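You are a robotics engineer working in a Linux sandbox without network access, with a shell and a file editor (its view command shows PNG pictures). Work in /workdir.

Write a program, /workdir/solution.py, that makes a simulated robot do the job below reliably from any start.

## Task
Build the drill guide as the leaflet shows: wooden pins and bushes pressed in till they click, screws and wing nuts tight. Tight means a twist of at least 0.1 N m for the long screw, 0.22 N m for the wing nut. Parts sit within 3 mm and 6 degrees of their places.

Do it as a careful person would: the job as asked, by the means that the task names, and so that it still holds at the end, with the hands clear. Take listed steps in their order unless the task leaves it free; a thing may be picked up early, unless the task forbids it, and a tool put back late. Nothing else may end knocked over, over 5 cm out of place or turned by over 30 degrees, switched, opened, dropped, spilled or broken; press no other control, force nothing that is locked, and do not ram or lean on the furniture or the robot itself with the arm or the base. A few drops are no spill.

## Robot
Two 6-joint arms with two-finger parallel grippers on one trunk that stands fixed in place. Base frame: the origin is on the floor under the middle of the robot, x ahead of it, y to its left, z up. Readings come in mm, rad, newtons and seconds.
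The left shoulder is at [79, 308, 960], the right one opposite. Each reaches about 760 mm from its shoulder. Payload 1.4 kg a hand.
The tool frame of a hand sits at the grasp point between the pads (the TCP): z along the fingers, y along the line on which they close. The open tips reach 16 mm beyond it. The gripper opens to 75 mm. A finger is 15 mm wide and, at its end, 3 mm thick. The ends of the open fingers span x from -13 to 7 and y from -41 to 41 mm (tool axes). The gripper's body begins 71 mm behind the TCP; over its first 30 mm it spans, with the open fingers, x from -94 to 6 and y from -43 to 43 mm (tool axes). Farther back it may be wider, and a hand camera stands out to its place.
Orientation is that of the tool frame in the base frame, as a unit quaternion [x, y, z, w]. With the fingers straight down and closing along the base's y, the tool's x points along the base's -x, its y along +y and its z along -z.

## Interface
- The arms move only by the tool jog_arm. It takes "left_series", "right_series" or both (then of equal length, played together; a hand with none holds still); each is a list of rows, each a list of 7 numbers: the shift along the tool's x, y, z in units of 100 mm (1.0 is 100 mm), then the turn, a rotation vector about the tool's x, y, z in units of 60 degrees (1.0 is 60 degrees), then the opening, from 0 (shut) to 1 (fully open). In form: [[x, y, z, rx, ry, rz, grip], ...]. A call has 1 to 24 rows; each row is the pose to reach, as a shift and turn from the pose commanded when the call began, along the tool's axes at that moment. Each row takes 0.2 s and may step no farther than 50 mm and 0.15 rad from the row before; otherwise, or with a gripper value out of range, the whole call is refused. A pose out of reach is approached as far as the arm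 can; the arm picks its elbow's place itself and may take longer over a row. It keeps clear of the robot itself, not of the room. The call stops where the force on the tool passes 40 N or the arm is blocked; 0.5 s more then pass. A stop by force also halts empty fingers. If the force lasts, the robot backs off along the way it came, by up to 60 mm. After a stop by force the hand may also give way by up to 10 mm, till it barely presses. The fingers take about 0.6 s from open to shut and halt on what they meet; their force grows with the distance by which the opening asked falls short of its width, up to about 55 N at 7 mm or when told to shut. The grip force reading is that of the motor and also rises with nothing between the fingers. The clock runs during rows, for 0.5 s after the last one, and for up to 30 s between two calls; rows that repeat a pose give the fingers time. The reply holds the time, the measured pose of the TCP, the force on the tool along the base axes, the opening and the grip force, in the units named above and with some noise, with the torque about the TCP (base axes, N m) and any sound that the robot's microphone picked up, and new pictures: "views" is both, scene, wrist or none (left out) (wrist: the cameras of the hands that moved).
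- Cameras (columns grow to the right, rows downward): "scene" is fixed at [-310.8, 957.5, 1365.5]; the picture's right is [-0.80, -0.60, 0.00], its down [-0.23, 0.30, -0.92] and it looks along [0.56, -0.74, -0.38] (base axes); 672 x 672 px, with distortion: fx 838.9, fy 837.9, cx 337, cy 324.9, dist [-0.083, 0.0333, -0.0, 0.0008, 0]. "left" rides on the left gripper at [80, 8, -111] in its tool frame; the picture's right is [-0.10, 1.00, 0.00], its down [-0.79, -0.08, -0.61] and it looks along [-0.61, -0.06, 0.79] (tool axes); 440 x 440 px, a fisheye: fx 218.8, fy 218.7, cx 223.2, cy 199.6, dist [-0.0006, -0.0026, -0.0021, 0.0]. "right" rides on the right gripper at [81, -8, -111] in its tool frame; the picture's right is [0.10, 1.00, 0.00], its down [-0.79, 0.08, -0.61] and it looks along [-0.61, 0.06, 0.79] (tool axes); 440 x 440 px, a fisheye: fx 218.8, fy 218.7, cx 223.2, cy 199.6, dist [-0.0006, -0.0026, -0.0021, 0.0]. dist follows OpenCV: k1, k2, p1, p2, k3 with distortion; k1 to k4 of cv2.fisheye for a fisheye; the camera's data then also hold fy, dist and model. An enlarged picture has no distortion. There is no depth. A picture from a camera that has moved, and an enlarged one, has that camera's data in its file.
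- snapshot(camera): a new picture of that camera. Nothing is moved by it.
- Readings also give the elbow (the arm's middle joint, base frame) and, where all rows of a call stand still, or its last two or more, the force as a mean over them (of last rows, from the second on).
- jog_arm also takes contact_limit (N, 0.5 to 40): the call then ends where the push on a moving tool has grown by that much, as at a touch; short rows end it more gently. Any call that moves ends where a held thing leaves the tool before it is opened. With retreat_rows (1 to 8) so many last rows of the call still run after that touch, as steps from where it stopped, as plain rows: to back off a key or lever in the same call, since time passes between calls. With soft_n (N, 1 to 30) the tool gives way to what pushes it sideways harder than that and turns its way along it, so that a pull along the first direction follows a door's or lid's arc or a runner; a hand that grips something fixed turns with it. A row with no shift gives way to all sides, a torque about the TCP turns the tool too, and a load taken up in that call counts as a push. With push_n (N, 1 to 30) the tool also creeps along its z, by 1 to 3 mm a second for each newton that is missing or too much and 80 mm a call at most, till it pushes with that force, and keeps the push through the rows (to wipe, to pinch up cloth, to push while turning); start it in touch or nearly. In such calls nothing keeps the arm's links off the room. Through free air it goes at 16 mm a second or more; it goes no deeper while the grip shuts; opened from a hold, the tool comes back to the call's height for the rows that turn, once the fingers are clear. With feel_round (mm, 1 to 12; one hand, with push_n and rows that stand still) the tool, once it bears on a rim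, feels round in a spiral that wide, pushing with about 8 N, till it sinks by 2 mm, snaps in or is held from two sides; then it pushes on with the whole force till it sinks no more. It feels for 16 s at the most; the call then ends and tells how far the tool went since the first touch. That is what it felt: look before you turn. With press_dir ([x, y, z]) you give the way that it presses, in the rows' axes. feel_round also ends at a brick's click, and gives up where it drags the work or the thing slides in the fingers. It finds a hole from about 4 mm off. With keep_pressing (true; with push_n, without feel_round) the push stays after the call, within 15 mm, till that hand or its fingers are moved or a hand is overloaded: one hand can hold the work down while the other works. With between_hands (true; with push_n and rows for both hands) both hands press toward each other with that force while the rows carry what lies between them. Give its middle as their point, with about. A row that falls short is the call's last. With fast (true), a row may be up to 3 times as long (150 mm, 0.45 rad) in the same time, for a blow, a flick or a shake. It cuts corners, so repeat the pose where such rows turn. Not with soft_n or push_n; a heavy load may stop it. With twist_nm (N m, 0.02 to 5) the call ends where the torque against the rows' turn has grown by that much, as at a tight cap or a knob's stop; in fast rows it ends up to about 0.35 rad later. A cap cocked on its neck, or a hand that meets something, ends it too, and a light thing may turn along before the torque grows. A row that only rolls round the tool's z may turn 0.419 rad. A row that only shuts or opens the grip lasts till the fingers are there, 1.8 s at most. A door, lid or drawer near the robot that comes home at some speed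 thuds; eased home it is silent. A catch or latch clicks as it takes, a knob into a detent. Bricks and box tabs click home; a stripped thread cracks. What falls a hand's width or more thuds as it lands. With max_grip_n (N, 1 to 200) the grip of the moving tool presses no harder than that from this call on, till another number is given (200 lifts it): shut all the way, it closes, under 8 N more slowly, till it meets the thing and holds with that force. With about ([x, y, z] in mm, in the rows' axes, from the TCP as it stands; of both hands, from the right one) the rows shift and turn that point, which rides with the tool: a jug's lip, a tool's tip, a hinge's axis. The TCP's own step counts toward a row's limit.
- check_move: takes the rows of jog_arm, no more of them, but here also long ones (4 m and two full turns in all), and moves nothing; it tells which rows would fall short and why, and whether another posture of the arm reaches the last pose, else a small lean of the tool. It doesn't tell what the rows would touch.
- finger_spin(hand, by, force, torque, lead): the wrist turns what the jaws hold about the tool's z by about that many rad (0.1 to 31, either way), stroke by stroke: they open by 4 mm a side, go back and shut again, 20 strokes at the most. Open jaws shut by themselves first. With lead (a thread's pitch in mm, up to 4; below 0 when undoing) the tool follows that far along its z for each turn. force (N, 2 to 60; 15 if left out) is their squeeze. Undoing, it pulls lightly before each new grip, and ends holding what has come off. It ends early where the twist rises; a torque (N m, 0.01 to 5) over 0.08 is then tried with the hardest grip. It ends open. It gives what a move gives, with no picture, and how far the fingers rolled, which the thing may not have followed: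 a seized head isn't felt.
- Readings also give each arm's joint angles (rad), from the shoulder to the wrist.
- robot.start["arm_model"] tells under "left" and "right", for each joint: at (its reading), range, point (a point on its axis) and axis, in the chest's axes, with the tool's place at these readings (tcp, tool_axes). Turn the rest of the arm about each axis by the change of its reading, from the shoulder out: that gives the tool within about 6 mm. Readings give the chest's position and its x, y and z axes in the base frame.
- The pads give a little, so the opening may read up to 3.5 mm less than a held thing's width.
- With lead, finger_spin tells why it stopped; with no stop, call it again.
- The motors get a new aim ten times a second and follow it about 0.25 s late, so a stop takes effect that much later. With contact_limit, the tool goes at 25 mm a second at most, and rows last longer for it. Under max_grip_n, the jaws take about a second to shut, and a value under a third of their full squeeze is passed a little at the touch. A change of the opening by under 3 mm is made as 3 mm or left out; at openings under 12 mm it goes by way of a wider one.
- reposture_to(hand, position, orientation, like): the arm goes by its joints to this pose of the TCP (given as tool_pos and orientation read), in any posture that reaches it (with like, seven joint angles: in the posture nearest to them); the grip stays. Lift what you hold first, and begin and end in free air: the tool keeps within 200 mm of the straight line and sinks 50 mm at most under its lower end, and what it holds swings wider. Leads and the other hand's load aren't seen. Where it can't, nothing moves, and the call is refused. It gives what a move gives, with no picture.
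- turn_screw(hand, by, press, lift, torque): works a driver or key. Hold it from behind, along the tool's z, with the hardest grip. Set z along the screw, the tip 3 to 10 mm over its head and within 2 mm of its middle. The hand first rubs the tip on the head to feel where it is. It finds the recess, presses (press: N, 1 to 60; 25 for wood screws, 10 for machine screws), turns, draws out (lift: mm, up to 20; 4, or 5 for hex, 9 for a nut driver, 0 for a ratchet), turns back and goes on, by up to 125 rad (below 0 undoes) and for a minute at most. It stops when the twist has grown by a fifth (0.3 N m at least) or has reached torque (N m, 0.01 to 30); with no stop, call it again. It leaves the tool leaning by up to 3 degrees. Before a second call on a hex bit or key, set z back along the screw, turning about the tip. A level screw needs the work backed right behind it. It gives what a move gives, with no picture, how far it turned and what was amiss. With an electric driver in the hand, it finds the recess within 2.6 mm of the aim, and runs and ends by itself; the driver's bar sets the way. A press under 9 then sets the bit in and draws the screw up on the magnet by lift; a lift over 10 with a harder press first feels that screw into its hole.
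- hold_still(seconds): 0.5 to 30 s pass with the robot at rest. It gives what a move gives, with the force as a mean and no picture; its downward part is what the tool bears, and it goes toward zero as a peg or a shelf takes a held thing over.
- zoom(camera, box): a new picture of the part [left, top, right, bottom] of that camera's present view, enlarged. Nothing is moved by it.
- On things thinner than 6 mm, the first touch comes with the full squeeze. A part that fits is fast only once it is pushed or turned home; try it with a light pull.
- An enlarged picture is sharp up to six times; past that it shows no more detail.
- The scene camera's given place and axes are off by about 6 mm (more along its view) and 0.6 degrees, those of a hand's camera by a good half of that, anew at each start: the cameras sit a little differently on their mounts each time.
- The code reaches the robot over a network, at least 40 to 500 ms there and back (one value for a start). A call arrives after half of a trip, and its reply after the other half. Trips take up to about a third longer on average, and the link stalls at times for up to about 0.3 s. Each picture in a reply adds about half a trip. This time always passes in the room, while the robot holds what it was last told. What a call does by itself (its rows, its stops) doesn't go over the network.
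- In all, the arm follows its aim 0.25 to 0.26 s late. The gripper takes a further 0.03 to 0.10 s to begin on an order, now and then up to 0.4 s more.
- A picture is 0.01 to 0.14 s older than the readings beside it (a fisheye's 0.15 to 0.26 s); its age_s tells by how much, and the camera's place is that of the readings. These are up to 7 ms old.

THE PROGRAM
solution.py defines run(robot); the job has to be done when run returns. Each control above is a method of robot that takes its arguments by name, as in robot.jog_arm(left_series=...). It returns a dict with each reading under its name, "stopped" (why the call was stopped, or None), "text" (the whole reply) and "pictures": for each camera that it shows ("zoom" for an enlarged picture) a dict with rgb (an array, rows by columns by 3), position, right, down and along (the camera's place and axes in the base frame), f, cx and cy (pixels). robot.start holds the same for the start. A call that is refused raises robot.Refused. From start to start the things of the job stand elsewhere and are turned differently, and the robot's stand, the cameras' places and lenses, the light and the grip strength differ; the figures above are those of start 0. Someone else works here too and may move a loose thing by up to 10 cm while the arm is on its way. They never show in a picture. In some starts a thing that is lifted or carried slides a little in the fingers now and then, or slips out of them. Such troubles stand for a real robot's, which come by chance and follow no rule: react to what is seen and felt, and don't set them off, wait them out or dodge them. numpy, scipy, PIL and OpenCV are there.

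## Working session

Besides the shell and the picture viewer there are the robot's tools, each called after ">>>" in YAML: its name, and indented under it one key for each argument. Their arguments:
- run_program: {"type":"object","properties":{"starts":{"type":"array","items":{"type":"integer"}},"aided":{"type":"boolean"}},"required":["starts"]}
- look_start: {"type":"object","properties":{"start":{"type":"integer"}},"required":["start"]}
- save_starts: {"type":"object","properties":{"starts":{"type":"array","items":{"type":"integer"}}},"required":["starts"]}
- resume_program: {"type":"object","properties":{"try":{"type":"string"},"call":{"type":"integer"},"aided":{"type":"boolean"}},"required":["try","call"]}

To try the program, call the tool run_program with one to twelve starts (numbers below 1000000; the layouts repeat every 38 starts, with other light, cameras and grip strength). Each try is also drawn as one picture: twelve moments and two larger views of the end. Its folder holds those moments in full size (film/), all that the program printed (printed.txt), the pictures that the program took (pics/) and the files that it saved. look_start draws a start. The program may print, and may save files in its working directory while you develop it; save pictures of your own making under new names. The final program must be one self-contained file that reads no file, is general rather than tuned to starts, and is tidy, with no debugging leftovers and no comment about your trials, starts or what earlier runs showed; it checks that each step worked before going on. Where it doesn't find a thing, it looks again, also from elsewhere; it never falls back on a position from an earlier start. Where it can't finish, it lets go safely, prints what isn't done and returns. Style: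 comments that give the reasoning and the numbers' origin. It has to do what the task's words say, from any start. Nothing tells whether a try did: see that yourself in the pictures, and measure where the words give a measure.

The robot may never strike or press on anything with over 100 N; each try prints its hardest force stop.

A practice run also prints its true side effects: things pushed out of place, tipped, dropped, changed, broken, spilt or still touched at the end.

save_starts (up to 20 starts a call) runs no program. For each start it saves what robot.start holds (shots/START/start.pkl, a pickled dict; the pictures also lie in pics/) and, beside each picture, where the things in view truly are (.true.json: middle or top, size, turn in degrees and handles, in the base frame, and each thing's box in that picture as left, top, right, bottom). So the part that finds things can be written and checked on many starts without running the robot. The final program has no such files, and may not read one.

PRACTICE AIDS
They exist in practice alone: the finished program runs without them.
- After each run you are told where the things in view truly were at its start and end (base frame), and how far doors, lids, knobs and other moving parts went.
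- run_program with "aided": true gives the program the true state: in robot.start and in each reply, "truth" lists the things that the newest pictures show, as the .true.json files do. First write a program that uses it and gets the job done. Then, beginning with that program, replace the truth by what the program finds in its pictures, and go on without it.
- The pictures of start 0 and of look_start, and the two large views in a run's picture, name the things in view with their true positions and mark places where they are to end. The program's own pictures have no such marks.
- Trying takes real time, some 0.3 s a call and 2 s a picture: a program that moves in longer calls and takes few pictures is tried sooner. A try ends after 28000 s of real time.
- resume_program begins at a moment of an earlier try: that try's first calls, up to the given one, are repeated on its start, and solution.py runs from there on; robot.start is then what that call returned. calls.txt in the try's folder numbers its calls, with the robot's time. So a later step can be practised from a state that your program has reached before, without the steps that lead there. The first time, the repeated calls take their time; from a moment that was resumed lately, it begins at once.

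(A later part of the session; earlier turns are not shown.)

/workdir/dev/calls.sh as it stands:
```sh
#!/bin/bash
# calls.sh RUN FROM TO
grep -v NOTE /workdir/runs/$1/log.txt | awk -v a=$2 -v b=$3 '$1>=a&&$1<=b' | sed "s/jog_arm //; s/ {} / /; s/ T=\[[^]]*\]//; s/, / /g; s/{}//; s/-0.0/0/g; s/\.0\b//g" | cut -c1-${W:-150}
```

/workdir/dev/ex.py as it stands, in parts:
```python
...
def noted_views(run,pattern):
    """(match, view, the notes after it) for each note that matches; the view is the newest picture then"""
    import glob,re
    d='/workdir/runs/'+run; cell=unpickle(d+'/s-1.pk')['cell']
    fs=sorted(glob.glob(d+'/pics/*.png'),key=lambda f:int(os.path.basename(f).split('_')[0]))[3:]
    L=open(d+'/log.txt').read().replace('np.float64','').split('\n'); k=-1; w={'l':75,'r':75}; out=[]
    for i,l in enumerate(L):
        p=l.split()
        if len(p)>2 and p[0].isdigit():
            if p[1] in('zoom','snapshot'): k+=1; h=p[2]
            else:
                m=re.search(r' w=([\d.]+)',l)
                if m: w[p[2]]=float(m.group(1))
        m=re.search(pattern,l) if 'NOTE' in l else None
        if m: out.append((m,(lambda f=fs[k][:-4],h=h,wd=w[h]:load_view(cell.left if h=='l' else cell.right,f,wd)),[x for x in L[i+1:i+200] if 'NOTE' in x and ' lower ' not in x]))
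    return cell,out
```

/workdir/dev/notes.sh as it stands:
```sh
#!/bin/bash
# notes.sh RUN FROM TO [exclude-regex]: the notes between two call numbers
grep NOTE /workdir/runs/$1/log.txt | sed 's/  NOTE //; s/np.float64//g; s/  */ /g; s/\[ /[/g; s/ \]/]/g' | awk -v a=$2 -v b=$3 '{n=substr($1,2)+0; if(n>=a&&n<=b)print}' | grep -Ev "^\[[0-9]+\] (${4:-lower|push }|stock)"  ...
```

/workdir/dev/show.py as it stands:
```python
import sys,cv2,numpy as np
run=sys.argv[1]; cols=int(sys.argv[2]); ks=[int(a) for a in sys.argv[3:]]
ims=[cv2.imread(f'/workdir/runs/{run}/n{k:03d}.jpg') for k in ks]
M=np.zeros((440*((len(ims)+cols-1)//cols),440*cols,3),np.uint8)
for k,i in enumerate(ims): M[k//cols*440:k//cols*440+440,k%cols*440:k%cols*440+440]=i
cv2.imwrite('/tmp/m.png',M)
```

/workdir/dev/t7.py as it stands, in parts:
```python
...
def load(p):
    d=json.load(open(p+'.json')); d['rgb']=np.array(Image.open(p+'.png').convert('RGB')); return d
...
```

View /tmp/m.png

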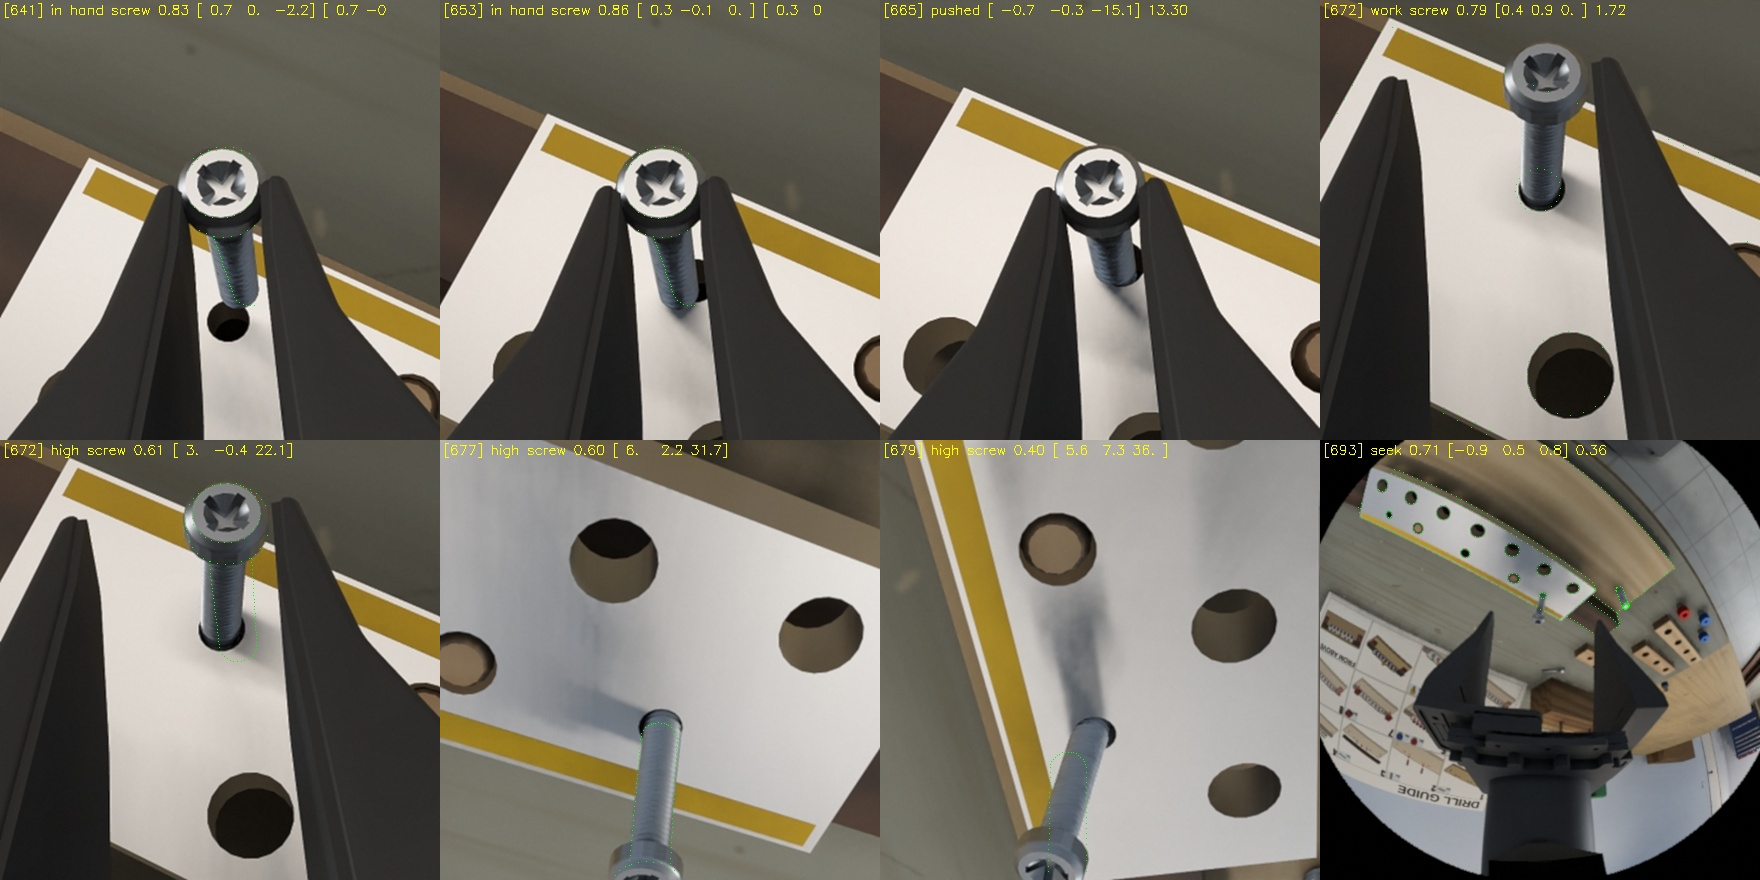

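```bash
cd /workdir; for r in runs/07[48]_* runs/081_*; do echo -n "$(basename $r): "; grep NOTE $r/log.txt | sed 's/np.float64//g; s/  */ /g; s/\[ /[/g' | awk '/work screw/{s=1} /work (blue|red|stop|plate|washer)/{s=0} s&&/ (pushed|wiggled) /{printf "%s %s; ", substr($3,1,1), $(NF-1)} s&&/ high screw/&&last~/pushed|wiggled|work/&&p{printf "-> %s %s | ", $5, $(NF-1); p=0} / pushed /{p=1} {last=$0}'; echo; done
```

```text
074_start1: p 13.40; -> 0.23 15.8] | p 16.03; -> 0.69 19.] | 
074_start10: p 13.73; -> 0.00 -2.] | p 16.29; -> 0.93 1.7] | 
074_start11: p 16.72; -> 0.56 5.4] | 
074_start12: 
074_start13: p 17.88; -> 0.54 6.4] | p 15.99; -> 0.16 20.3] | 
074_start15: p 15.63; -> 0.29 3.9] | p 16.10; -> 0.57 12.5] | 
074_start19: p 17.84; -> 0.69 ] | p 16.27; -> 0.88 0.2] | 
074_start3: p 15.94; -> 0.26 17.6] | 
074_start6: p 18.54; -> 0.97 0.3] | p 16.36; -> 0.67 ] | 
074_start7: p 18.86; -> 0.97 1.7] | p 15.31; -> 0.93 2.7] | 
074_start8: p 16.83; -> 0.86 ] | p 18.00; -> 0.54 5.5] | 
074_start9: p 13.05; -> 0.94 1.2] | p 15.57; -> 0.72 -2.9] | 
078_start44: p 18.42; -> 0.93 ] | p 13.74; -> 0.71 19.5] | p 15.89; -> 0.84 5.5] | 
078_start51: 
081_start14: p 13.30; -> 0.61 22.1] | 
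081_start16: p 12.31; -> 0.68 ] | p 6.85; w 35.78; -> 0.15 6.3] | p 16.98; -> 0.58 3.2] | 
081_start17: p 17.01; -> 0.96 4.3] | p 16.41; -> 0.62 2.3] | 
081_start18: 
081_start2: p 15.88; -> 0.94 2.7] | p 15.62; -> 0.54 7.9] | 
081_start4: p 16.33; -> 0.51 2.7] | p 19.48; -> 0.92 3.1] | 
081_start41: -> 0.24 2.9] | p 18.70; -> 0.90 3.5] | 
081_start44: p 15.34; -> 0.95 0.9] | p 17.49; -> 0.67 ] | 
081_start47: 
081_start49: p 16.64; -> 0.97 3.3] | p 13.10; -> 0.64 6.3] | 
081_start5: p 17.79; -> 0.94 ] | p 17.83; -> 0.50 23.7] | 
081_start51: 
```

```bash
cd /workdir; grep -n "TROUBLE\|DONE\|FAILED\|CAP\|END" runs/081_start16/log.txt | cut -c1-150 | head -60; dev/notes.sh 081_start16 590 660
```

```text
478:  NOTE [350] DONE 0 pin t=748 cpu=82
647:  NOTE [445] DONE 1 pin t=926 cpu=90
706:  NOTE [477] DONE 2 fence t=981 cpu=90
767:  NOTE [509] DONE 3 plate t=1031 cpu=91
992:  NOTE [641] TROUBLE the screw is not in its seat
1106:  NOTE [743] TROUBLE no hand gets the screw at [423. -39. 770.] to its seat
1110:  NOTE [743] TROUBLE no hand gets the screw at [423. -39. 770.] to its seat
1230:  NOTE [813] DONE 4 screw t=1700 cpu=174
1234:  NOTE [813] TROUBLE no hand gets the screw at [423. -41. 770.] to its seat
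1238:  NOTE [813] TROUBLE no hand gets the screw at [423. -41. 770.] to its seat
1242:  NOTE [813] TROUBLE no hand gets the screw at [423. -41. 770.] to its seat
1246:  NOTE [813] TROUBLE no hand gets the screw at [423. -41. 770.] to its seat
1250:  NOTE [813] TROUBLE no hand gets the screw at [423. -41. 770.] to its seat
1254:  NOTE [813] TROUBLE no hand gets the screw at [423. -41. 770.] to its seat
1255:  NOTE [813] FAILED 5 screw
1363:  NOTE [871] DONE 6 blue bush t=1836 cpu=308
1468:  NOTE [929] DONE 7 red bush t=1944 cpu=310
1579:  NOTE [990] DONE 8 blue bush t=2052 cpu=312
1679:  NOTE [1042] DONE 9 red bush t=2133 cpu=314
1789:  NOTE [1103] DONE 10 blue bush t=2249 cpu=318
1939:  NOTE [1190] DONE 11 red bush t=2409 cpu=322
2104:  NOTE [1286] DONE 12 blue bush t=2591 cpu=333
2244:  NOTE [1359] DONE 13 stop block t=2698 cpu=335
2418:  NOTE [1446] DONE 14 stop block t=2828 cpu=337
2529:  NOTE [1505] DONE 15 washer t=2917 cpu=339
2631:  NOTE [1559] DONE 16 washer t=3001 cpu=341
2910:  NOTE [1744] DONE 17 wing nut t=3371 cpu=351
3232:  NOTE [1952] DONE 18 wing nut t=3792 cpu=365
3233:  NOTE [1952] CAP
3235:  NOTE [1953] END t=3797 cpu=365
[590] grip 9.60 11 [0.8 -0.6 0.4] [-0.1 -0.2 0.]
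[594] in hand screw 0.70 [0.1 2.1 -6.9] [2.5 0.9 0.] #82
[594] work screw 0.82 [-1.2 1.4 0.] -0.50 #83
[602] felt 3.22 2.80
[604] in hand screw 0.63 [-0.2 -0.8 0.] [-0.5 -0.1 -0.2] #84
[604] work screw 0.68 [0.4 0.2 0.] -0.53 #85
[605] seek 0.79 [-0.6 -0. 0.7] -0.66 #86
[605] work screw 0.83 [-0.2 0.2 0.] -0.45 #87
[611] hop [1.9 0.6 -1.4] 0.82 [0. 0. 0.] [0.4 0.3 -0.]
[613] in hand screw 0.67 [0.3 -0.1 0.] [-0.2 -0.2 -0.] #88
[613] work screw 0.72 [0.5 -0.5 0.] -0.46 #89
[623] hop [-0.8 1.1 -2.8] 2.21 [-1.2 0. 0.] [1.6 0.6 -0.]
[627] pushed [5.9 1.1 -8.4] 6.85 #90
[629] wiggled [-24. -12.7 -36.] 35.78 #91
[635] work screw 0.82 [0.9 0.9 0.] -0.67 #92
[635] high screw 0.15 [-0. -0.1 6.3] #93
[637] work screw 0.93 [0.2 -0.9 0.] -0.80 #94
[637] high screw 0.22 [-0.4 -0. 2.3] #95
[639] work screw 0.88 [0.6 -0.8 0.] -0.87 #96
[639] high screw 0.17 [0.1 -0. 14.6] #97
[641] work screw 0.99 [-1.8 3. 0.] -0.48 #98
[641] high screw 0.23 [-0.1 0. 9.5] #99
[641] TROUBLE the screw is not in its seat
[655] seek 0.65 [-0.2 -0.8 0.4] -0.64 #100
[657] work screw 0.94 [0.2 0.8 0.] -0.55 #101
[657] high screw 0.22 [-0.4 -0.1 2.2] #102
[659] look screw 0.51 [3.9 -3.7 -0.9] 91.22 #103
```

```bash
cd /workdir; dev/notes.sh 081_start16 659 745 | cut -c1-120; python dev/show.py 081_start16 4 82 88 90 91 92 100 103 104; dev/calls.sh 081_start16 613 634 | cut -c1-110
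```

```text
[659] look screw 0.51 [3.9 -3.7 -0.9] 91.22 #103
[661] look screw 0.37 [8.7 0.7 1.5] 61.31 #104
[663] look screw 0.43 [14.9 6.6 -4.3] 89.83 #105
[665] look screw 0.39 [9.2 -2.2 0.9] 62.70 #106
[743] look screw 0.56 [3. 12.9 -3.1] 92.45 #107
[743] plan screw [423. -39.3 770.2] 92 []
[743] plan screw [423. -39.3 770.2] 92 []
[743] plan screw [423. -39.3 770.2] 92 []
[743] TROUBLE no hand gets the screw at [423. -39. 770.] to its seat
[743] plan screw [423. -39.3 770.2] 92 []
[743] plan screw [423. -39.3 770.2] 92 []
[743] plan screw [423. -39.3 770.2] 92 []
[743] TROUBLE no hand gets the screw at [423. -39. 770.] to its seat
[743] plan screw [568.6 266.4 752.7] 106 [(27.5, 'l', 27, False)]
613 zoom r
614 r n=3 [2.2 -1 -0.8 0.2 0.5 -0.2 0] -> t=1224.3 p=[501.1 -28.3 851.5] F=[-1.7 -2.4 -0.4] w=9.6/44.4 {"right
615 r n=3 [-0.6 0.5 0.2 -0.1 -0.1 0 0] -> t=1225.8 p=[503.4 -27 855.7] F=[-3.6 -1.9 0.2] w=9.6/44.5 {"right jo
616 r n=3 [1.3 -0.6 -0.5 0.1 0.3 -0.1 0] -> t=1227.3 p=[501.4 -28.1 851.6] F=[2.5 1.9 -0.1] w=9.6/44.7 {"right
617 r n=2 [0.7 0.3 2.9 -0.1 -0.1 0 0] -> t=1228.6 p=[501 -27.9 849.9] F=[2.2 1.2 0.1] w=9.6/45 {"right joints 
618 r n=2 [0.5 0.2 3 0 -0.1 0 0] -> t=1230.1 p=[502.4 -27.7 849.1] F=[0.5 1 0.3] w=9.6/44.3 {"right joints all
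619 r n=2 [1.4 0.1 2.7 0 0.1 0 0] -> t=1231.4 p=[503 -26.9 848.3] F=[0.1 0.4 1.8] w=9.6/44.3 {"right joints al
620 r n=2 [1.8 -0.4 2.6 0.1 0.2 -0.1 0] -> t=1232.7 p=[503.8 -27.1 847.7] F=[-1.1 -0.8 1.7] w=9.6/44.4 {"right
621 r n=2 [2.2 -0.3 2.4 0.1 0.3 -0.1 0] -> t=1234.1 p=[503.9 -27.6 847.3] F=[-6.7 -3.3 1.5] w=9.6/44.5 {"right
622 r n=2 [2.3 0.1 2.3 0 0.3 -0.1 0] -> t=1235.4 p=[503.9 -26.5 846.8] F=[-9.8 -6.9 0.4] w=9.6/44.8 {"right jo
623 r n=2 [2.3 -0.6 2.3 0.2 0.3 -0.1 0] -> t=1236.7 p=[503.9 -26 846.8] F=[-3.4 -2.3 2.6] w=9.6/44.4 {"right j
624 r n=2 [9.6 -2.6 8.3 0.7 1.9 -0.4 0] -> t=1238 p=[507.1 -27 845.2] F=[-4.1 -2.1 4.8] w=9.6/45 {"right joint
625 r n=2 [8.3 -2.3 7.1 0.6 1.6 -0.3 0] -> t=1239.4 p=[508.3 -25.4 843.3] F=[2.4 -0.4 6] w=9.6/44.6 {"right jo
626 r n=2 [3.3 -0.9 2.9 0.3 0.7 -0.1 0] -> t=1240.8 p=[510.6 -25.9 841.3] F=[4 1.6 6.4] w=9.6/44.5 {"right joi
627 zoom r
628 r n=14 [0 0 0 0 0 0 0] -> t=1245.1 p=[480.2 -39.8 813.2] F=[-5.2 -4.4 0.8] w=9.6/44.5 {"right joints allow
629 zoom r
630 r n=3 [0 0 0 0 0 0 0] {'max_grip_n': 12} -> t=1247.2 p=[480.2 -39.6 813.4] F=[-1.8 -1.1 1.6] w=9.9/13 {"ri
631 r n=3 [0 0 0 0 0 0 0] {'max_grip_n': 3} -> t=1248.8 p=[480.3 -39.6 813.4] F=[-0.5 -1.2 1.5] w=10.2/6.7 {"r
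632 r n=3 [0 0 0 0 0 0 15.1] {'max_grip_n': 200} -> t=1250.5 p=[480.6 -39.4 813.5] F=[-1.5 0.3 2] w=15.2/0.2 {
633 r n=3 [0 0 0 0 0 0 21.6] -> t=1252.3 p=[480.7 -39.1 813.4] F=[0.1 -0.9 2.1] w=21.1/0.1 {"right joints allo
634 r n=8 [-5.5 -4.4 -28.3 0.5 0.2 -0.4 21.6] -> t=1254.8 p=[481.1 -40 835.7] F=[5.3 4.4 -0.7] w=21.1/0.1 {"ri
```

View /tmp/m.png

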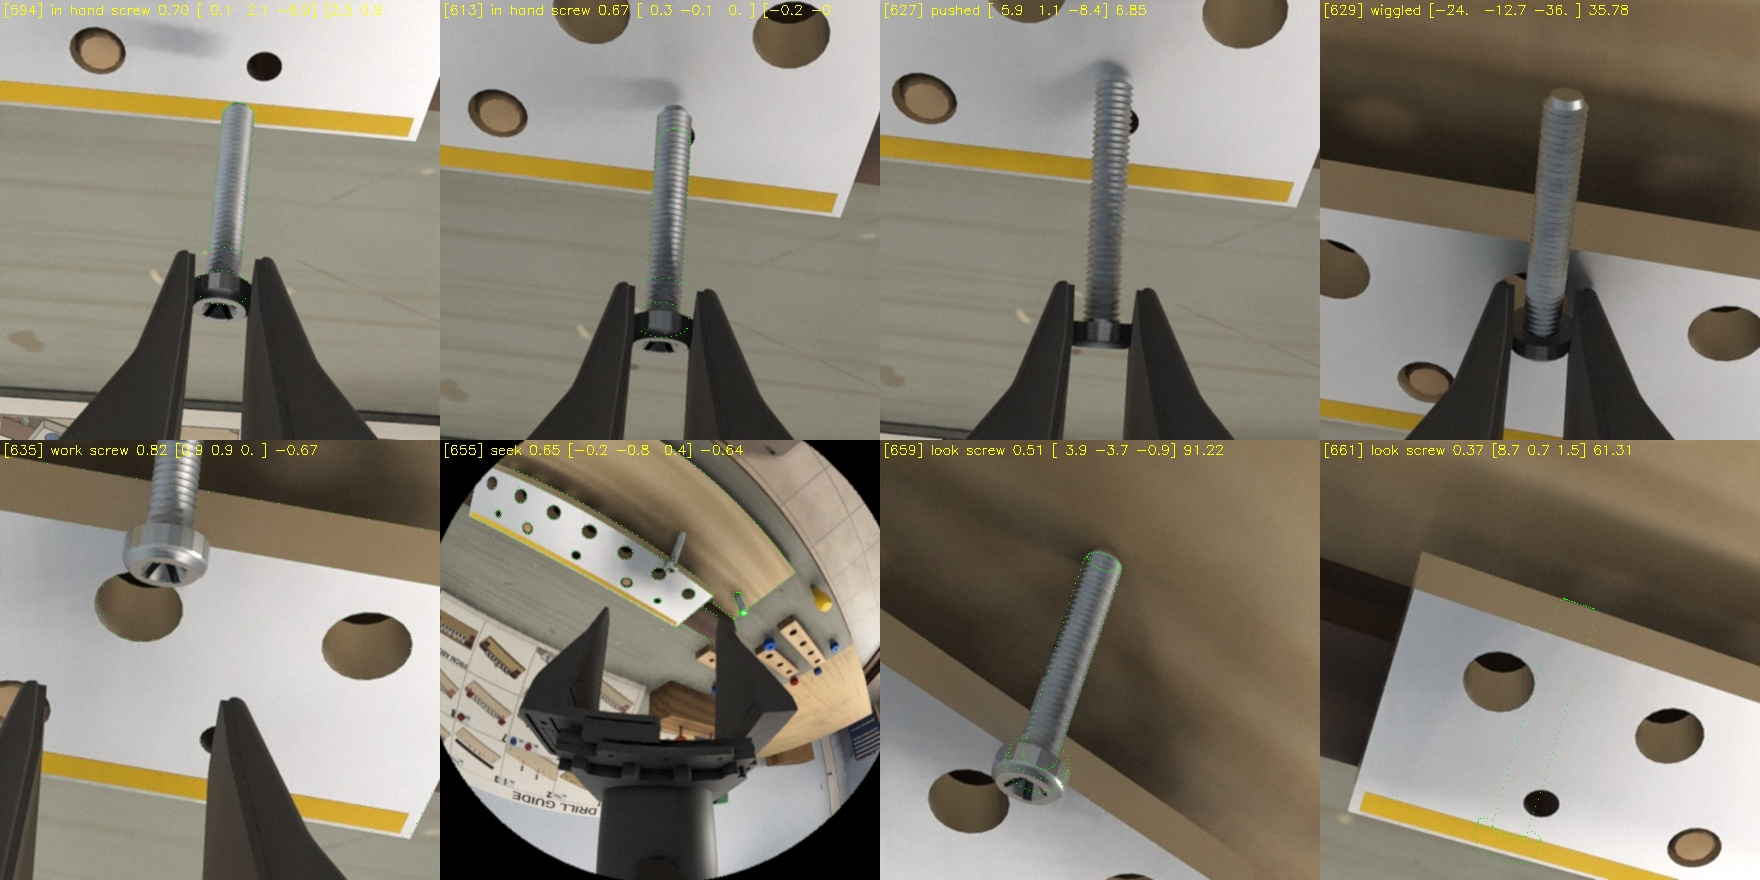

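```bash
cd /workdir; grep -n "TROUBLE\|DONE\|FAILED\|CAP\|END" runs/081_start41/log.txt | cut -c1-120 | sed 's/  NOTE//' | head -60; python dev/show.py 081_start2 4 396 397 398 400 402 405 408 412
```

```text
214: [175] TROUBLE the plate is not where it was seen
505: [363] DONE 0 pin t=700 cpu=91
643: [438] TROUBLE the pin is not home
687: [461] DONE 1 pin t=842 cpu=93
741: [489] DONE 2 fence t=883 cpu=94
792: [517] DONE 3 plate t=924 cpu=94
860: [561] TROUBLE the screw has slipped out of the fingers
1009: [659] TROUBLE the screw is not felt where it is seen
1238: [790] DONE 4 screw t=1488 cpu=184
1357: [863] TROUBLE the screw touches sooner than it could as it was taken
1427: [910] TROUBLE the screw is not felt where it is seen
1523: [971] TROUBLE the screw is not felt where it is seen
1615: [1032] TROUBLE the screw is not felt where it is seen
1696: [1088] TROUBLE the screw is not felt where it is seen
1780: [1140] TROUBLE the screw is not felt where it is seen
1781: [1140] FAILED 5 screw
1907: [1214] DONE 6 blue bush t=2277 cpu=344
2015: [1274] DONE 7 red bush t=2359 cpu=345
2137: [1344] TROUBLE the blue bush is not home
2171: [1361] DONE 8 blue bush t=2487 cpu=348
2384: [1482] TROUBLE the red bush is not home
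2431: [1507] TROUBLE the red bush is not home
2477: [1532] DONE 9 red bush t=2750 cpu=366
2579: [1588] DONE 10 blue bush t=2845 cpu=368
2681: [1643] DONE 11 red bush t=2920 cpu=370
2839: [1739] DONE 12 blue bush t=3095 cpu=382
2865: [1756] TROUBLE the board has moved
2993: [1834] DONE 13 stop block t=3262 cpu=392
3055: [1868] DONE 14 stop block t=3318 cpu=395
3167: [1927] DONE 15 washer t=3398 cpu=398
3241: [1967] DONE 16 washer t=3454 cpu=399
3291: [1999] TROUBLE the wing nut is not felt where it is seen
3321: [2019] TROUBLE the wing nut is not where it was seen
3360: [2045] TROUBLE the wing nut is not where it was seen
3419: [2083] TROUBLE the wing nut is not felt where it is seen
3420: [2083] CAP
3423: [2085] END t=3734 cpu=487
```

View /tmp/m.png

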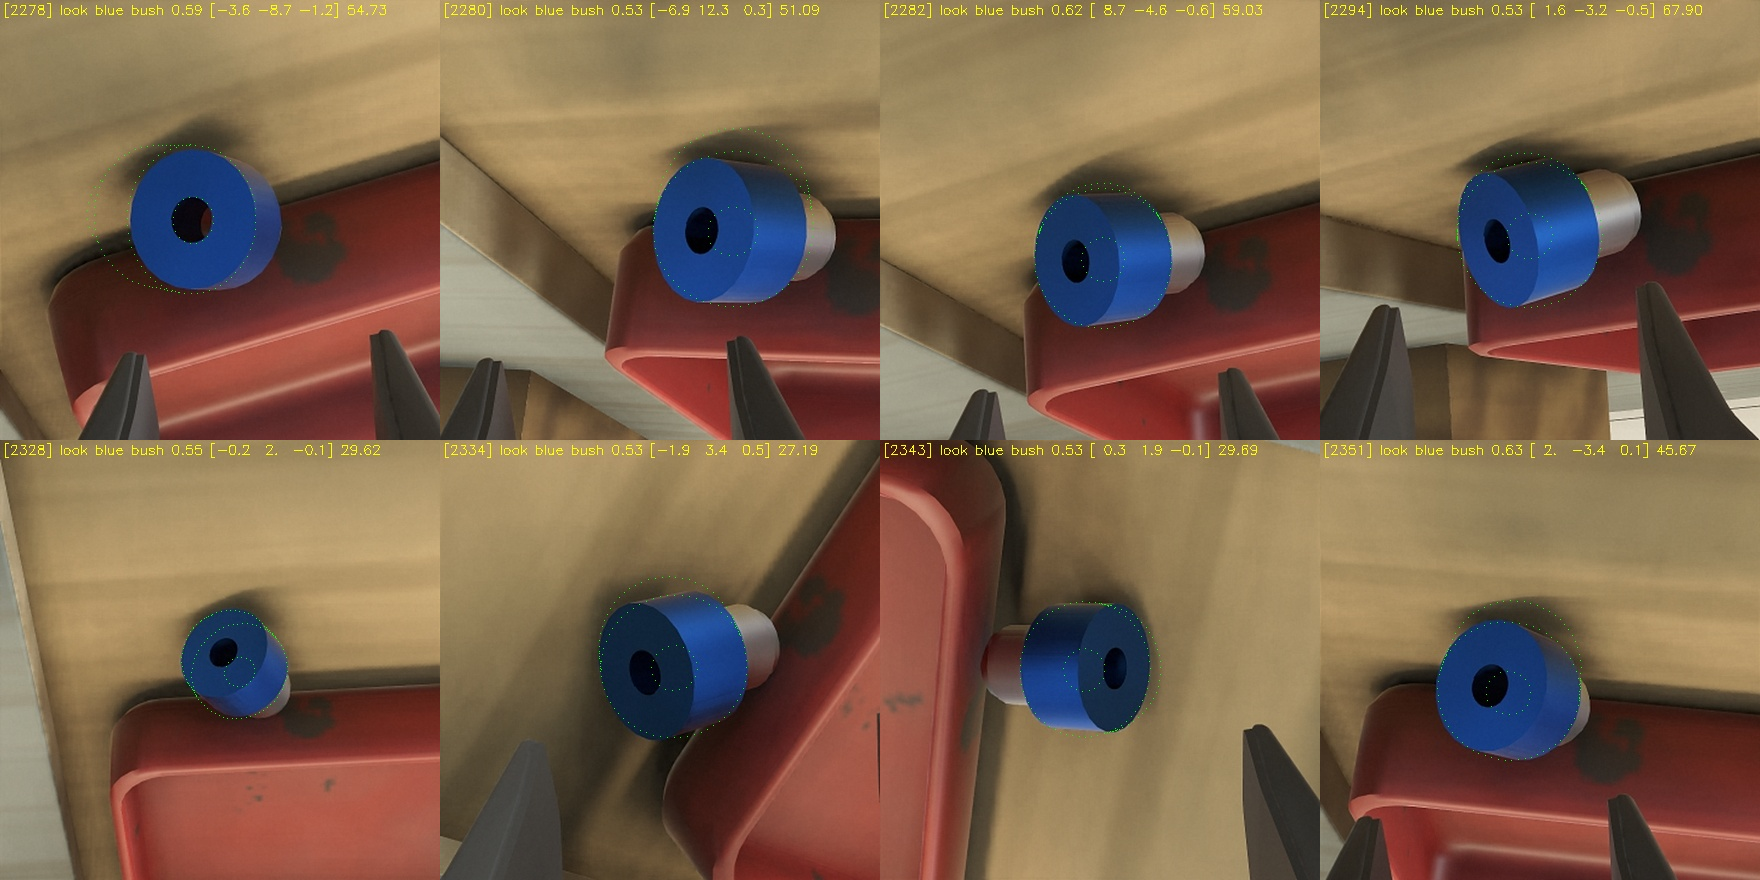

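```bash
cd /workdir; python - <<'E'
import json,glob,numpy as np
off={0:(0,0),1:(-100,0),2:(100,-50),3:(0,100),4:(-100,50),5:(0,100),6:(-100,0),7:(0,-50),8:(0,50),9:(0,-50),10:(-50,-50),11:(-50,100),12:(50,100),13:(100,100),14:(50,0),15:(-100,50),16:(50,0),17:(-50,50),18:(50,100),19:(-100,100)}
first=True
for s in range(20):
    seen={}
    for f in glob.glob(f'shots/{s}/**/*.true.json',recursive=True):
        d=json.load(open(f))
        L=d if isinstance(d,list) else d.get('things',d)
        for t in L: seen[t.get('name')+str(t.get('middle',t.get('top')))]=t
    if first and seen: print(sorted(set(t['name'] for t in seen.values()))); first=False
    for t in seen.values():
        if 'tray' in t['name'] or 'tin' in t['name'] or 'box' in t['name']:
            m=np.array(t.get('middle',t.get('top')),float); m[:2]-=off[s]; print(s,t['name'],m.round(),t.get('size'),t.get('turn_deg',t.get('turn')))
E
dev/notes.sh 081_start2 2240 2300 | cut -c1-150
```

```text
['blue drill bush', 'bush plate', 'guide fence', 'index pin', 'locating pin', 'long screw', 'red drill bush', 'stop block', 'wide washer']
[2241] felt 0.75 3.30
[2243] in hand red bush 0.94 [-0.1 -0. -0.] [-0.1 0.2 -0.] #386
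[2243] work red bush 0.86 [-0.4 2.7 0.] -0.83 #387
[2252] hop [-0.4 -0. -11.7] 10.94 [0. 0. 0.] [0.5 0. -0.]
[2255] pushed [-2.8 0.3 -13.6] 11.83 #388
[2259] work red bush 0.80 [0.9 -0.6 0.] -1.14 #389
[2259] high red bush 0.97 [0.1 0.1 1.4] #390
[2261] work red bush 0.73 [-1.6 -0.4 0.] -0.48 #391
[2261] high red bush 0.94 [0.3 0.9 0.4] #392
[2270] HEARD snap
[2271] pressed #393
[2274] work red bush 0.75 [0. -0.6 0.] -0.55 #394
[2274] high red bush 0.96 [-0. 0.5 -0.7] #395
[2274] DONE 11 red bush t=3219 cpu=159
[2274] plan blue bush [553.7 375.9 741.4] 28 [(4.5, 'l', 39, False)]
[2278] look blue bush 0.59 [-3.6 -8.7 -1.2] 54.73 #396
[2278] plan blue bush [550.1 367.2 740.2] 55 [(5.3, 'l', 45, False)]
[2280] look blue bush 0.53 [-6.9 12.3 0.3] 51.09 #397
[2280] plan blue bush [543.1 379.5 740.4] 51 [(4.5, 'l', 42, False)]
[2282] look blue bush 0.62 [8.7 -4.6 -0.6] 59.03 #398
[2282] plan blue bush [551.8 374.9 739.8] 59 [(5.6, 'l', 48, False)]
[2284] look blue bush 0.59 [-0.5 2.9 -0.4] 63.02 #399
[2290] grip 12.40 18.00 [2. -0.5 -0.1] [-0.9 0.6 0.3]
[2292] plan blue bush [551.3 377.8 739.4] 63 [(5.5, 'l', 51, False)]
[2294] look blue bush 0.53 [1.6 -3.2 -0.5] 67.90 #400Traceback (most recent call last):
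  File "<stdin>", line 13, in <module>
IndexError: too many indices for array: array is 0-dimensional, but 1 were indexed
```

```bash
cd /workdir; dev/notes.sh 081_start41 790 975 'lower|push |work|seek' | cut -c1-130
```

```text
[790] high screw 0.90 [-0.8 0.4 3.5] #119
[790] DONE 4 screw t=1488 cpu=184
[790] plan screw [431.7 -23.8 768.2] 85 [(8.5, 'r', 54, True), (20.3, 'r', 15, False)]
[795] look screw 0.45 [-1.2 -12.5 4.5] 100.92 #120
[795] plan screw [430.5 -36.3 772.7] 101 [(20.1, 'l', 3, False)]
[800] look screw 0.51 [-0.4 10. 0.2] 101.51 #121
[800] plan screw [430.2 -26.3 772.9] 102 [(20.9, 'l', 9, False)]
[802] look screw 0.71 [2.3 3.2 -4.4] 84.59 #122
[802] plan screw [432.4 -23.1 768.5] 85 [(8.0, 'r', 51, True), (20.3, 'r', 15, False)]
[807] look screw 0.68 [-8.6 -6.2 0.] 84.51 #123
[807] plan screw [423.8 -29.3 768.5] 85 [(8.0, 'r', 51, True), (20.3, 'r', 15, False)]
[809] look screw 0.68 [-1.5 -1.5 -0.1] 84.80 #124
[816] grip 9.30 6 [1.3 0.3 0.1] [-0. 0. 0.2]
[818] plan screw [422.3 -30.7 768.4] 85 [(9.0, 'r', 51, True), (18.2, 'l', 3, False)]
[820] look screw 0.64 [-1. -2.2 0.1] 84.63 #125
[829] grip 0.00 6 [0.5 0.1 -0.9] [-9.4 1. 0.8]
[831] plan screw [421.4 -32.9 768.5] 85 [(6.4, 'r', 51, True), (14.8, 'l', 15, False)]
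[833] look screw 0.71 [6.4 -4.1 0.4] 83.60 #126
[833] plan screw [427.8 -37. 768.8] 84 [(6.4, 'r', 51, True), (14.9, 'l', 15, False)]
[835] look screw 0.75 [0.2 2.9 -0.1] 83.78 #127
[843] grip 9.30 6 [1.5 -0.2 0.4] [0. -0. 0.1]
[845] plan screw [428. -34.1 768.8] 84 [(9.5, 'r', 51, True), (15.5, 'l', -3, False)]
[847] look screw 0.66 [1.4 -0.3 -0.3] 84.56 #128
[852] grip 8.10 6 [0.6 -0.6 -0.8] [-1.1 0.1 0.5]
[857] in hand screw 0.67 [2.7 -1.6 -2.8] [0.1 0. 0.1] #129
[863] felt -9.48 3.90
[863] TROUBLE the screw touches sooner than it could as it was taken
[893] look screw 0.63 [2.7 2.5 0.2] 83.17 #131
[893] plan screw [577.5 -321.5 747.4] 83 [(9.7, 'r', 48, True), (16.5, 'r', 15, False)]
[896] look screw 0.54 [-14.9 -10. -0.5] 84.59 #132
[896] plan screw [562.6 -331.5 746.9] 85 [(9.6, 'r', 51, True), (16.5, 'r', 15, False)]
[898] look screw 0.61 [-7. -4.6 0.2] 84.07 #133
[898] plan screw [555.6 -336.1 747.1] 84 [(9.5, 'r', 51, True), (16.5, 'r', 15, False)]
[900] look screw 0.59 [-1.2 -1.3 0.1] 83.70 #134
[908] grip 0.00 6 [0.2 0. 1.1] [-0.2 -0.3 0.]
[910] TROUBLE the screw is not felt where it is seen
[921] look screw 0.62 [2.1 1.9 0.1] 82.20 #135
[921] plan screw [576.9 -322.1 747.7] 82 [(6.7, 'r', 48, True), (11.6, 'r', 15, False)]
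[924] look screw 0.56 [-13.5 -9.2 -0.9] 84.70 #136
[924] plan screw [563.3 -331.3 746.9] 85 [(6.8, 'r', 51, True), (11.7, 'r', 15, False)]
[926] look screw 0.66 [-6.7 -3.8 0.3] 83.95 #137
[932] grip 0.00 6 [1. 0.4 -0.1] [0. 0.5 0.2]
[934] plan screw [556.7 -335.1 747.1] 84 [(8.1, 'r', 51, True), (10.6, 'r', 15, False)]
[936] look screw 0.63 [-1.1 -1.5 0.1] 83.75 #138
[941] grip 0.00 6 [1.1 0.1 0.3] [0.9 0.3 0.3]
[943] plan screw [555.6 -336.6 747.2] 84 [(8.6, 'r', 51, True), (10.0, 'r', 15, False)]
[945] look screw 0.64 [-1.8 -0.9 -0.1] 83.94 #139
[949] floor 0.00 0.72
[951] grip 0.00 6 [1.3 0.4 -0.3] [0. 0.1 0.1]
[953] plan screw [553.8 -337.4 747.1] 84 [(6.4, 'r', 51, True), (4.8, 'r', 15, False)]
[956] look screw 0.59 [11.4 6.8 4.2] 71.43 #140
[956] plan screw [565.1 -330.7 751.3] 71 [(5.3, 'r', 39, True), (5.5, 'r', 9, False)]
[958] look screw 0.67 [5.3 2.7 -4.8] 85.82 #141
[958] plan screw [570.5 -328. 746.5] 86 [(7.1, 'r', 54, True), (4.8, 'r', 15, False)]
[960] look screw 0.62 [2.6 3.5 1.] 82.89 #142
[969] grip 0.00 6 [-0.6 0.2 0.4] [-1.9 -0.8 -0.]
[971] TROUBLE the screw is not felt where it is seen
```

```bash
cd /workdir; python dev/show.py 081_start41 4 120 122 123 124 126 127 128 129 131 132 134 138
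```

```text
(no output)
```

View /tmp/m.png

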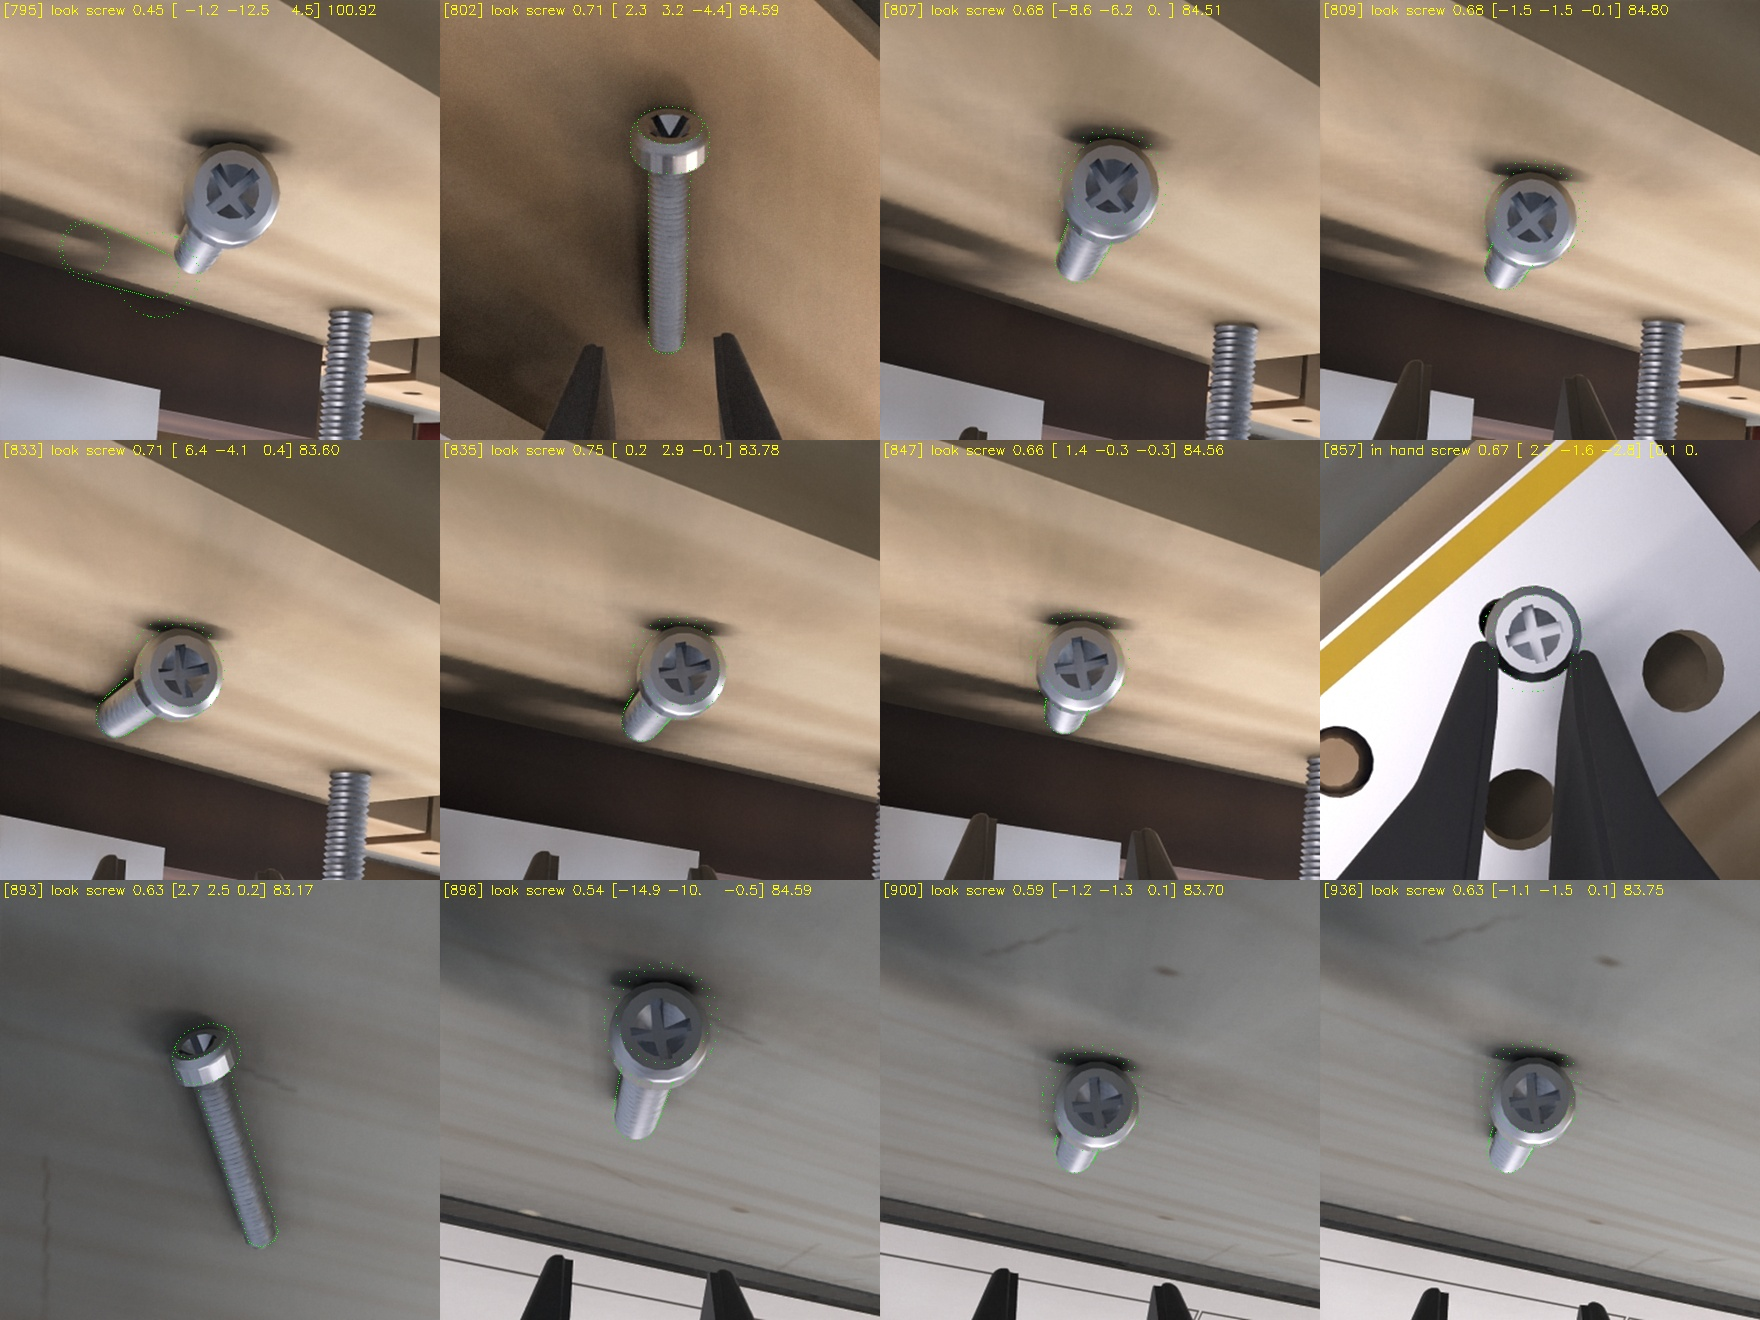

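```bash
cd /workdir; dev/notes.sh 081_start41 1967 2090 'lower|push |work|seek' | cut -c1-130; cat runs/07[48]_*/log.txt runs/081_*/log.txt | grep "NOTE.* grip " | awk '{d=$4-$5; k=int($5+0.5); b=int(d+20.5)-20; if(b<-5)b=-5; if(b>4)b=4; c[k" "b]++; K[k]=1} END{for(k in K){printf "%3d:",k; for(b=-5;b<=4;b++) printf " %3d",c[k" "b]; print ""}}' | sort -n
```

```text
[1967] high washer 0.81 [-0.3 -0.5 0.6] #339
[1967] DONE 16 washer t=3454 cpu=399
[1967] plan wing nut [566. -398.2 749.9] 90 [(31.2, 'r', 51, True), (9.7, 'r', 9, False)]
[1969] look wing nut 0.70 [-0.3 -0.4 0.1] 90.53 #340
[1977] grip 6.20 11.50 [-0.1 -0.5 0.8] [-0. 0. 0.]
[1979] plan wing nut [565.7 -398.5 750.] 91 [(34.4, 'r', 51, True), (8.6, 'r', 9, False), (11.0, 'r', 9, False)]
[1981] look wing nut 0.72 [-0.1 1.3 -0.1] 89.99 #341
[1988] grip 6.20 11.50 [1.2 -0. 1.2] [-0.4 0.4 -1.6]
[1990] plan wing nut [565.6 -397.3 749.9] 90 [(31.6, 'r', 51, True), (6.6, 'r', 9, False), (8.9, 'r', 9, False)]
[1992] look wing nut 0.72 [0.3 -0.9 0.1] 90.64 #342
[1997] grip 6.50 11.50 [-0.5 0.6 -0.] [0.3 -0.6 1.3]
[1999] TROUBLE the wing nut is not felt where it is seen
[2009] look wing nut 0.73 [-0.4 -0.2 0.1] 89.47 #343
[2009] plan wing nut [593.8 -498.5 749.9] 90 [(10.1, 'r', 21, False), (12.6, 'r', 21, False)]
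[2011] look wing nut 0.64 [-4.1 -4.5 0.1] 89.66 #344
[2011] plan wing nut [589.8 -503. 749.9] 90 [(11.4, 'r', 15, False), (14.1, 'r', 15, False)]
[2013] look wing nut 0.71 [3.2 2.3 0.2] 88.42 #345
[2013] plan wing nut [592.9 -500.7 750.2] 88 [(18.7, 'r', 51, False), (23.8, 'r', 33, False)]
[2016] look wing nut 0.70 [-7.3 9.9 -0.1] 89.00 #346
[2016] plan wing nut [585.6 -490.8 750.1] 89 [(10.1, 'r', 21, False), (12.5, 'r', 15, False)]
[2019] look wing nut 0.31 [1.2 -1.9 -0.1] 89.31 #347
[2019] TROUBLE the wing nut is not where it was seen
[2029] look wing nut 0.69 [0.9 -0.8 -0.1] 89.76 #348
[2029] plan wing nut [591.2 -501.9 749.9] 90 [(11.0, 'r', 15, False), (13.0, 'r', 15, False)]
[2031] look wing nut 0.66 [2.4 -0.4 0.1] 89.37 #349
[2035] grip 5.00 11.50 [-0.4 0.1 0.1] [0.5 0. 0.3]
[2037] plan wing nut [593.6 -502.3 750.] 89 [(17.8, 'r', 54, False), (13.6, 'r', 15, False)]
[2039] look wing nut 0.69 [-0.9 -0.6 0.1] 88.94 #350
[2039] plan wing nut [592.7 -503. 750.1] 89 [(17.8, 'r', 54, False), (23.1, 'r', 33, False)]
[2042] look wing nut 0.56 [-8.9 17.6 0.] 88.83 #351
[2042] plan wing nut [583.8 -485.3 750.1] 89 [(10.1, 'r', 21, False), (12.3, 'r', 15, False)]
[2045] look wing nut 0.22 [-0. -5.9 -0.2] 89.82 #352
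[2045] TROUBLE the wing nut is not where it was seen
[2055] look wing nut 0.69 [0.5 -0.4 0.] 89.56 #353
[2055] plan wing nut [591.2 -501.6 750.] 90 [(11.0, 'r', 15, False), (13.0, 'r', 15, False)]
[2057] look wing nut 0.64 [3.2 -0.8 -0.] 89.59 #354
[2063] grip 6.20 11.50 [0.7 0.1 1.6] [-0.9 -0.3 -1.4]
[2065] plan wing nut [594.4 -502.4 749.9] 90 [(15.7, 'r', 48, False), (12.0, 'r', 15, False)]
[2068] look wing nut 0.69 [0.9 0.4 0.] 89.48 #355
[2068] plan wing nut [595.3 -502. 750.] 89 [(15.6, 'r', 48, False), (20.3, 'r', 27, False)]
[2071] look wing nut 0.75 [-9.5 10.1 0.1] 88.87 #356
[2071] plan wing nut [585.8 -491.9 750.1] 89 [(7.0, 'r', 21, False), (9.4, 'r', 21, False)]
[2074] look wing nut 0.33 [1.4 -11.4 -0.2] 90.41 #357
[2074] plan wing nut [587.2 -503.3 749.9] 90 [(53.2, 'r', -30, True), (6.7, 'r', 21, False), (8.9, 'r', 15, False)]
[2076] look wing nut 0.67 [1.8 0.5 0.] 90.69 #358
[2076] plan wing nut [589. -502.8 749.9] 91 [(74.7, 'r', -21, True), (6.9, 'r', 21, False), (9.3, 'r', 21, False)]
[2078] look wing nut 0.68 [-0.2 -0.4 -0.] 90.99 #359
[2081] grip 6.20 11.50 [1.4 0.8 0.3] [0.4 -0.1 0.8]
[2083] TROUBLE the wing nut is not felt where it is seen
[2083] CAP
[2085] END t=3734 cpu=487
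  6:  31   1  76   0   0   0   0   2   9   4
 10:   0   0   0   4  71   0   0   0   0   0
 11:   1   0   0   1   8   0   0   0   0   0
 12:   8   0  10  47   1   0   0   0   0   5
 18:  14   0   0 102 113   0   0   0   0   0
 20:   0   0   0   1  20   0   0   0   0   0
 24:  28   0 123   2   6   0   0   0   0   0
 30:  12   0   0   0  25  21   0   0   0   0
 36:   1   0   0   0  51   1   0   0   0   0
 38:   2   0   0   0  23   6   0   0   0   0
 42:   1   0   0   0   0   0   0   0   0   0
 49:   0   0   0   0   7   0   0   0   0   0
 50:   0   0   0   0   7  37   0   0   0   0
```

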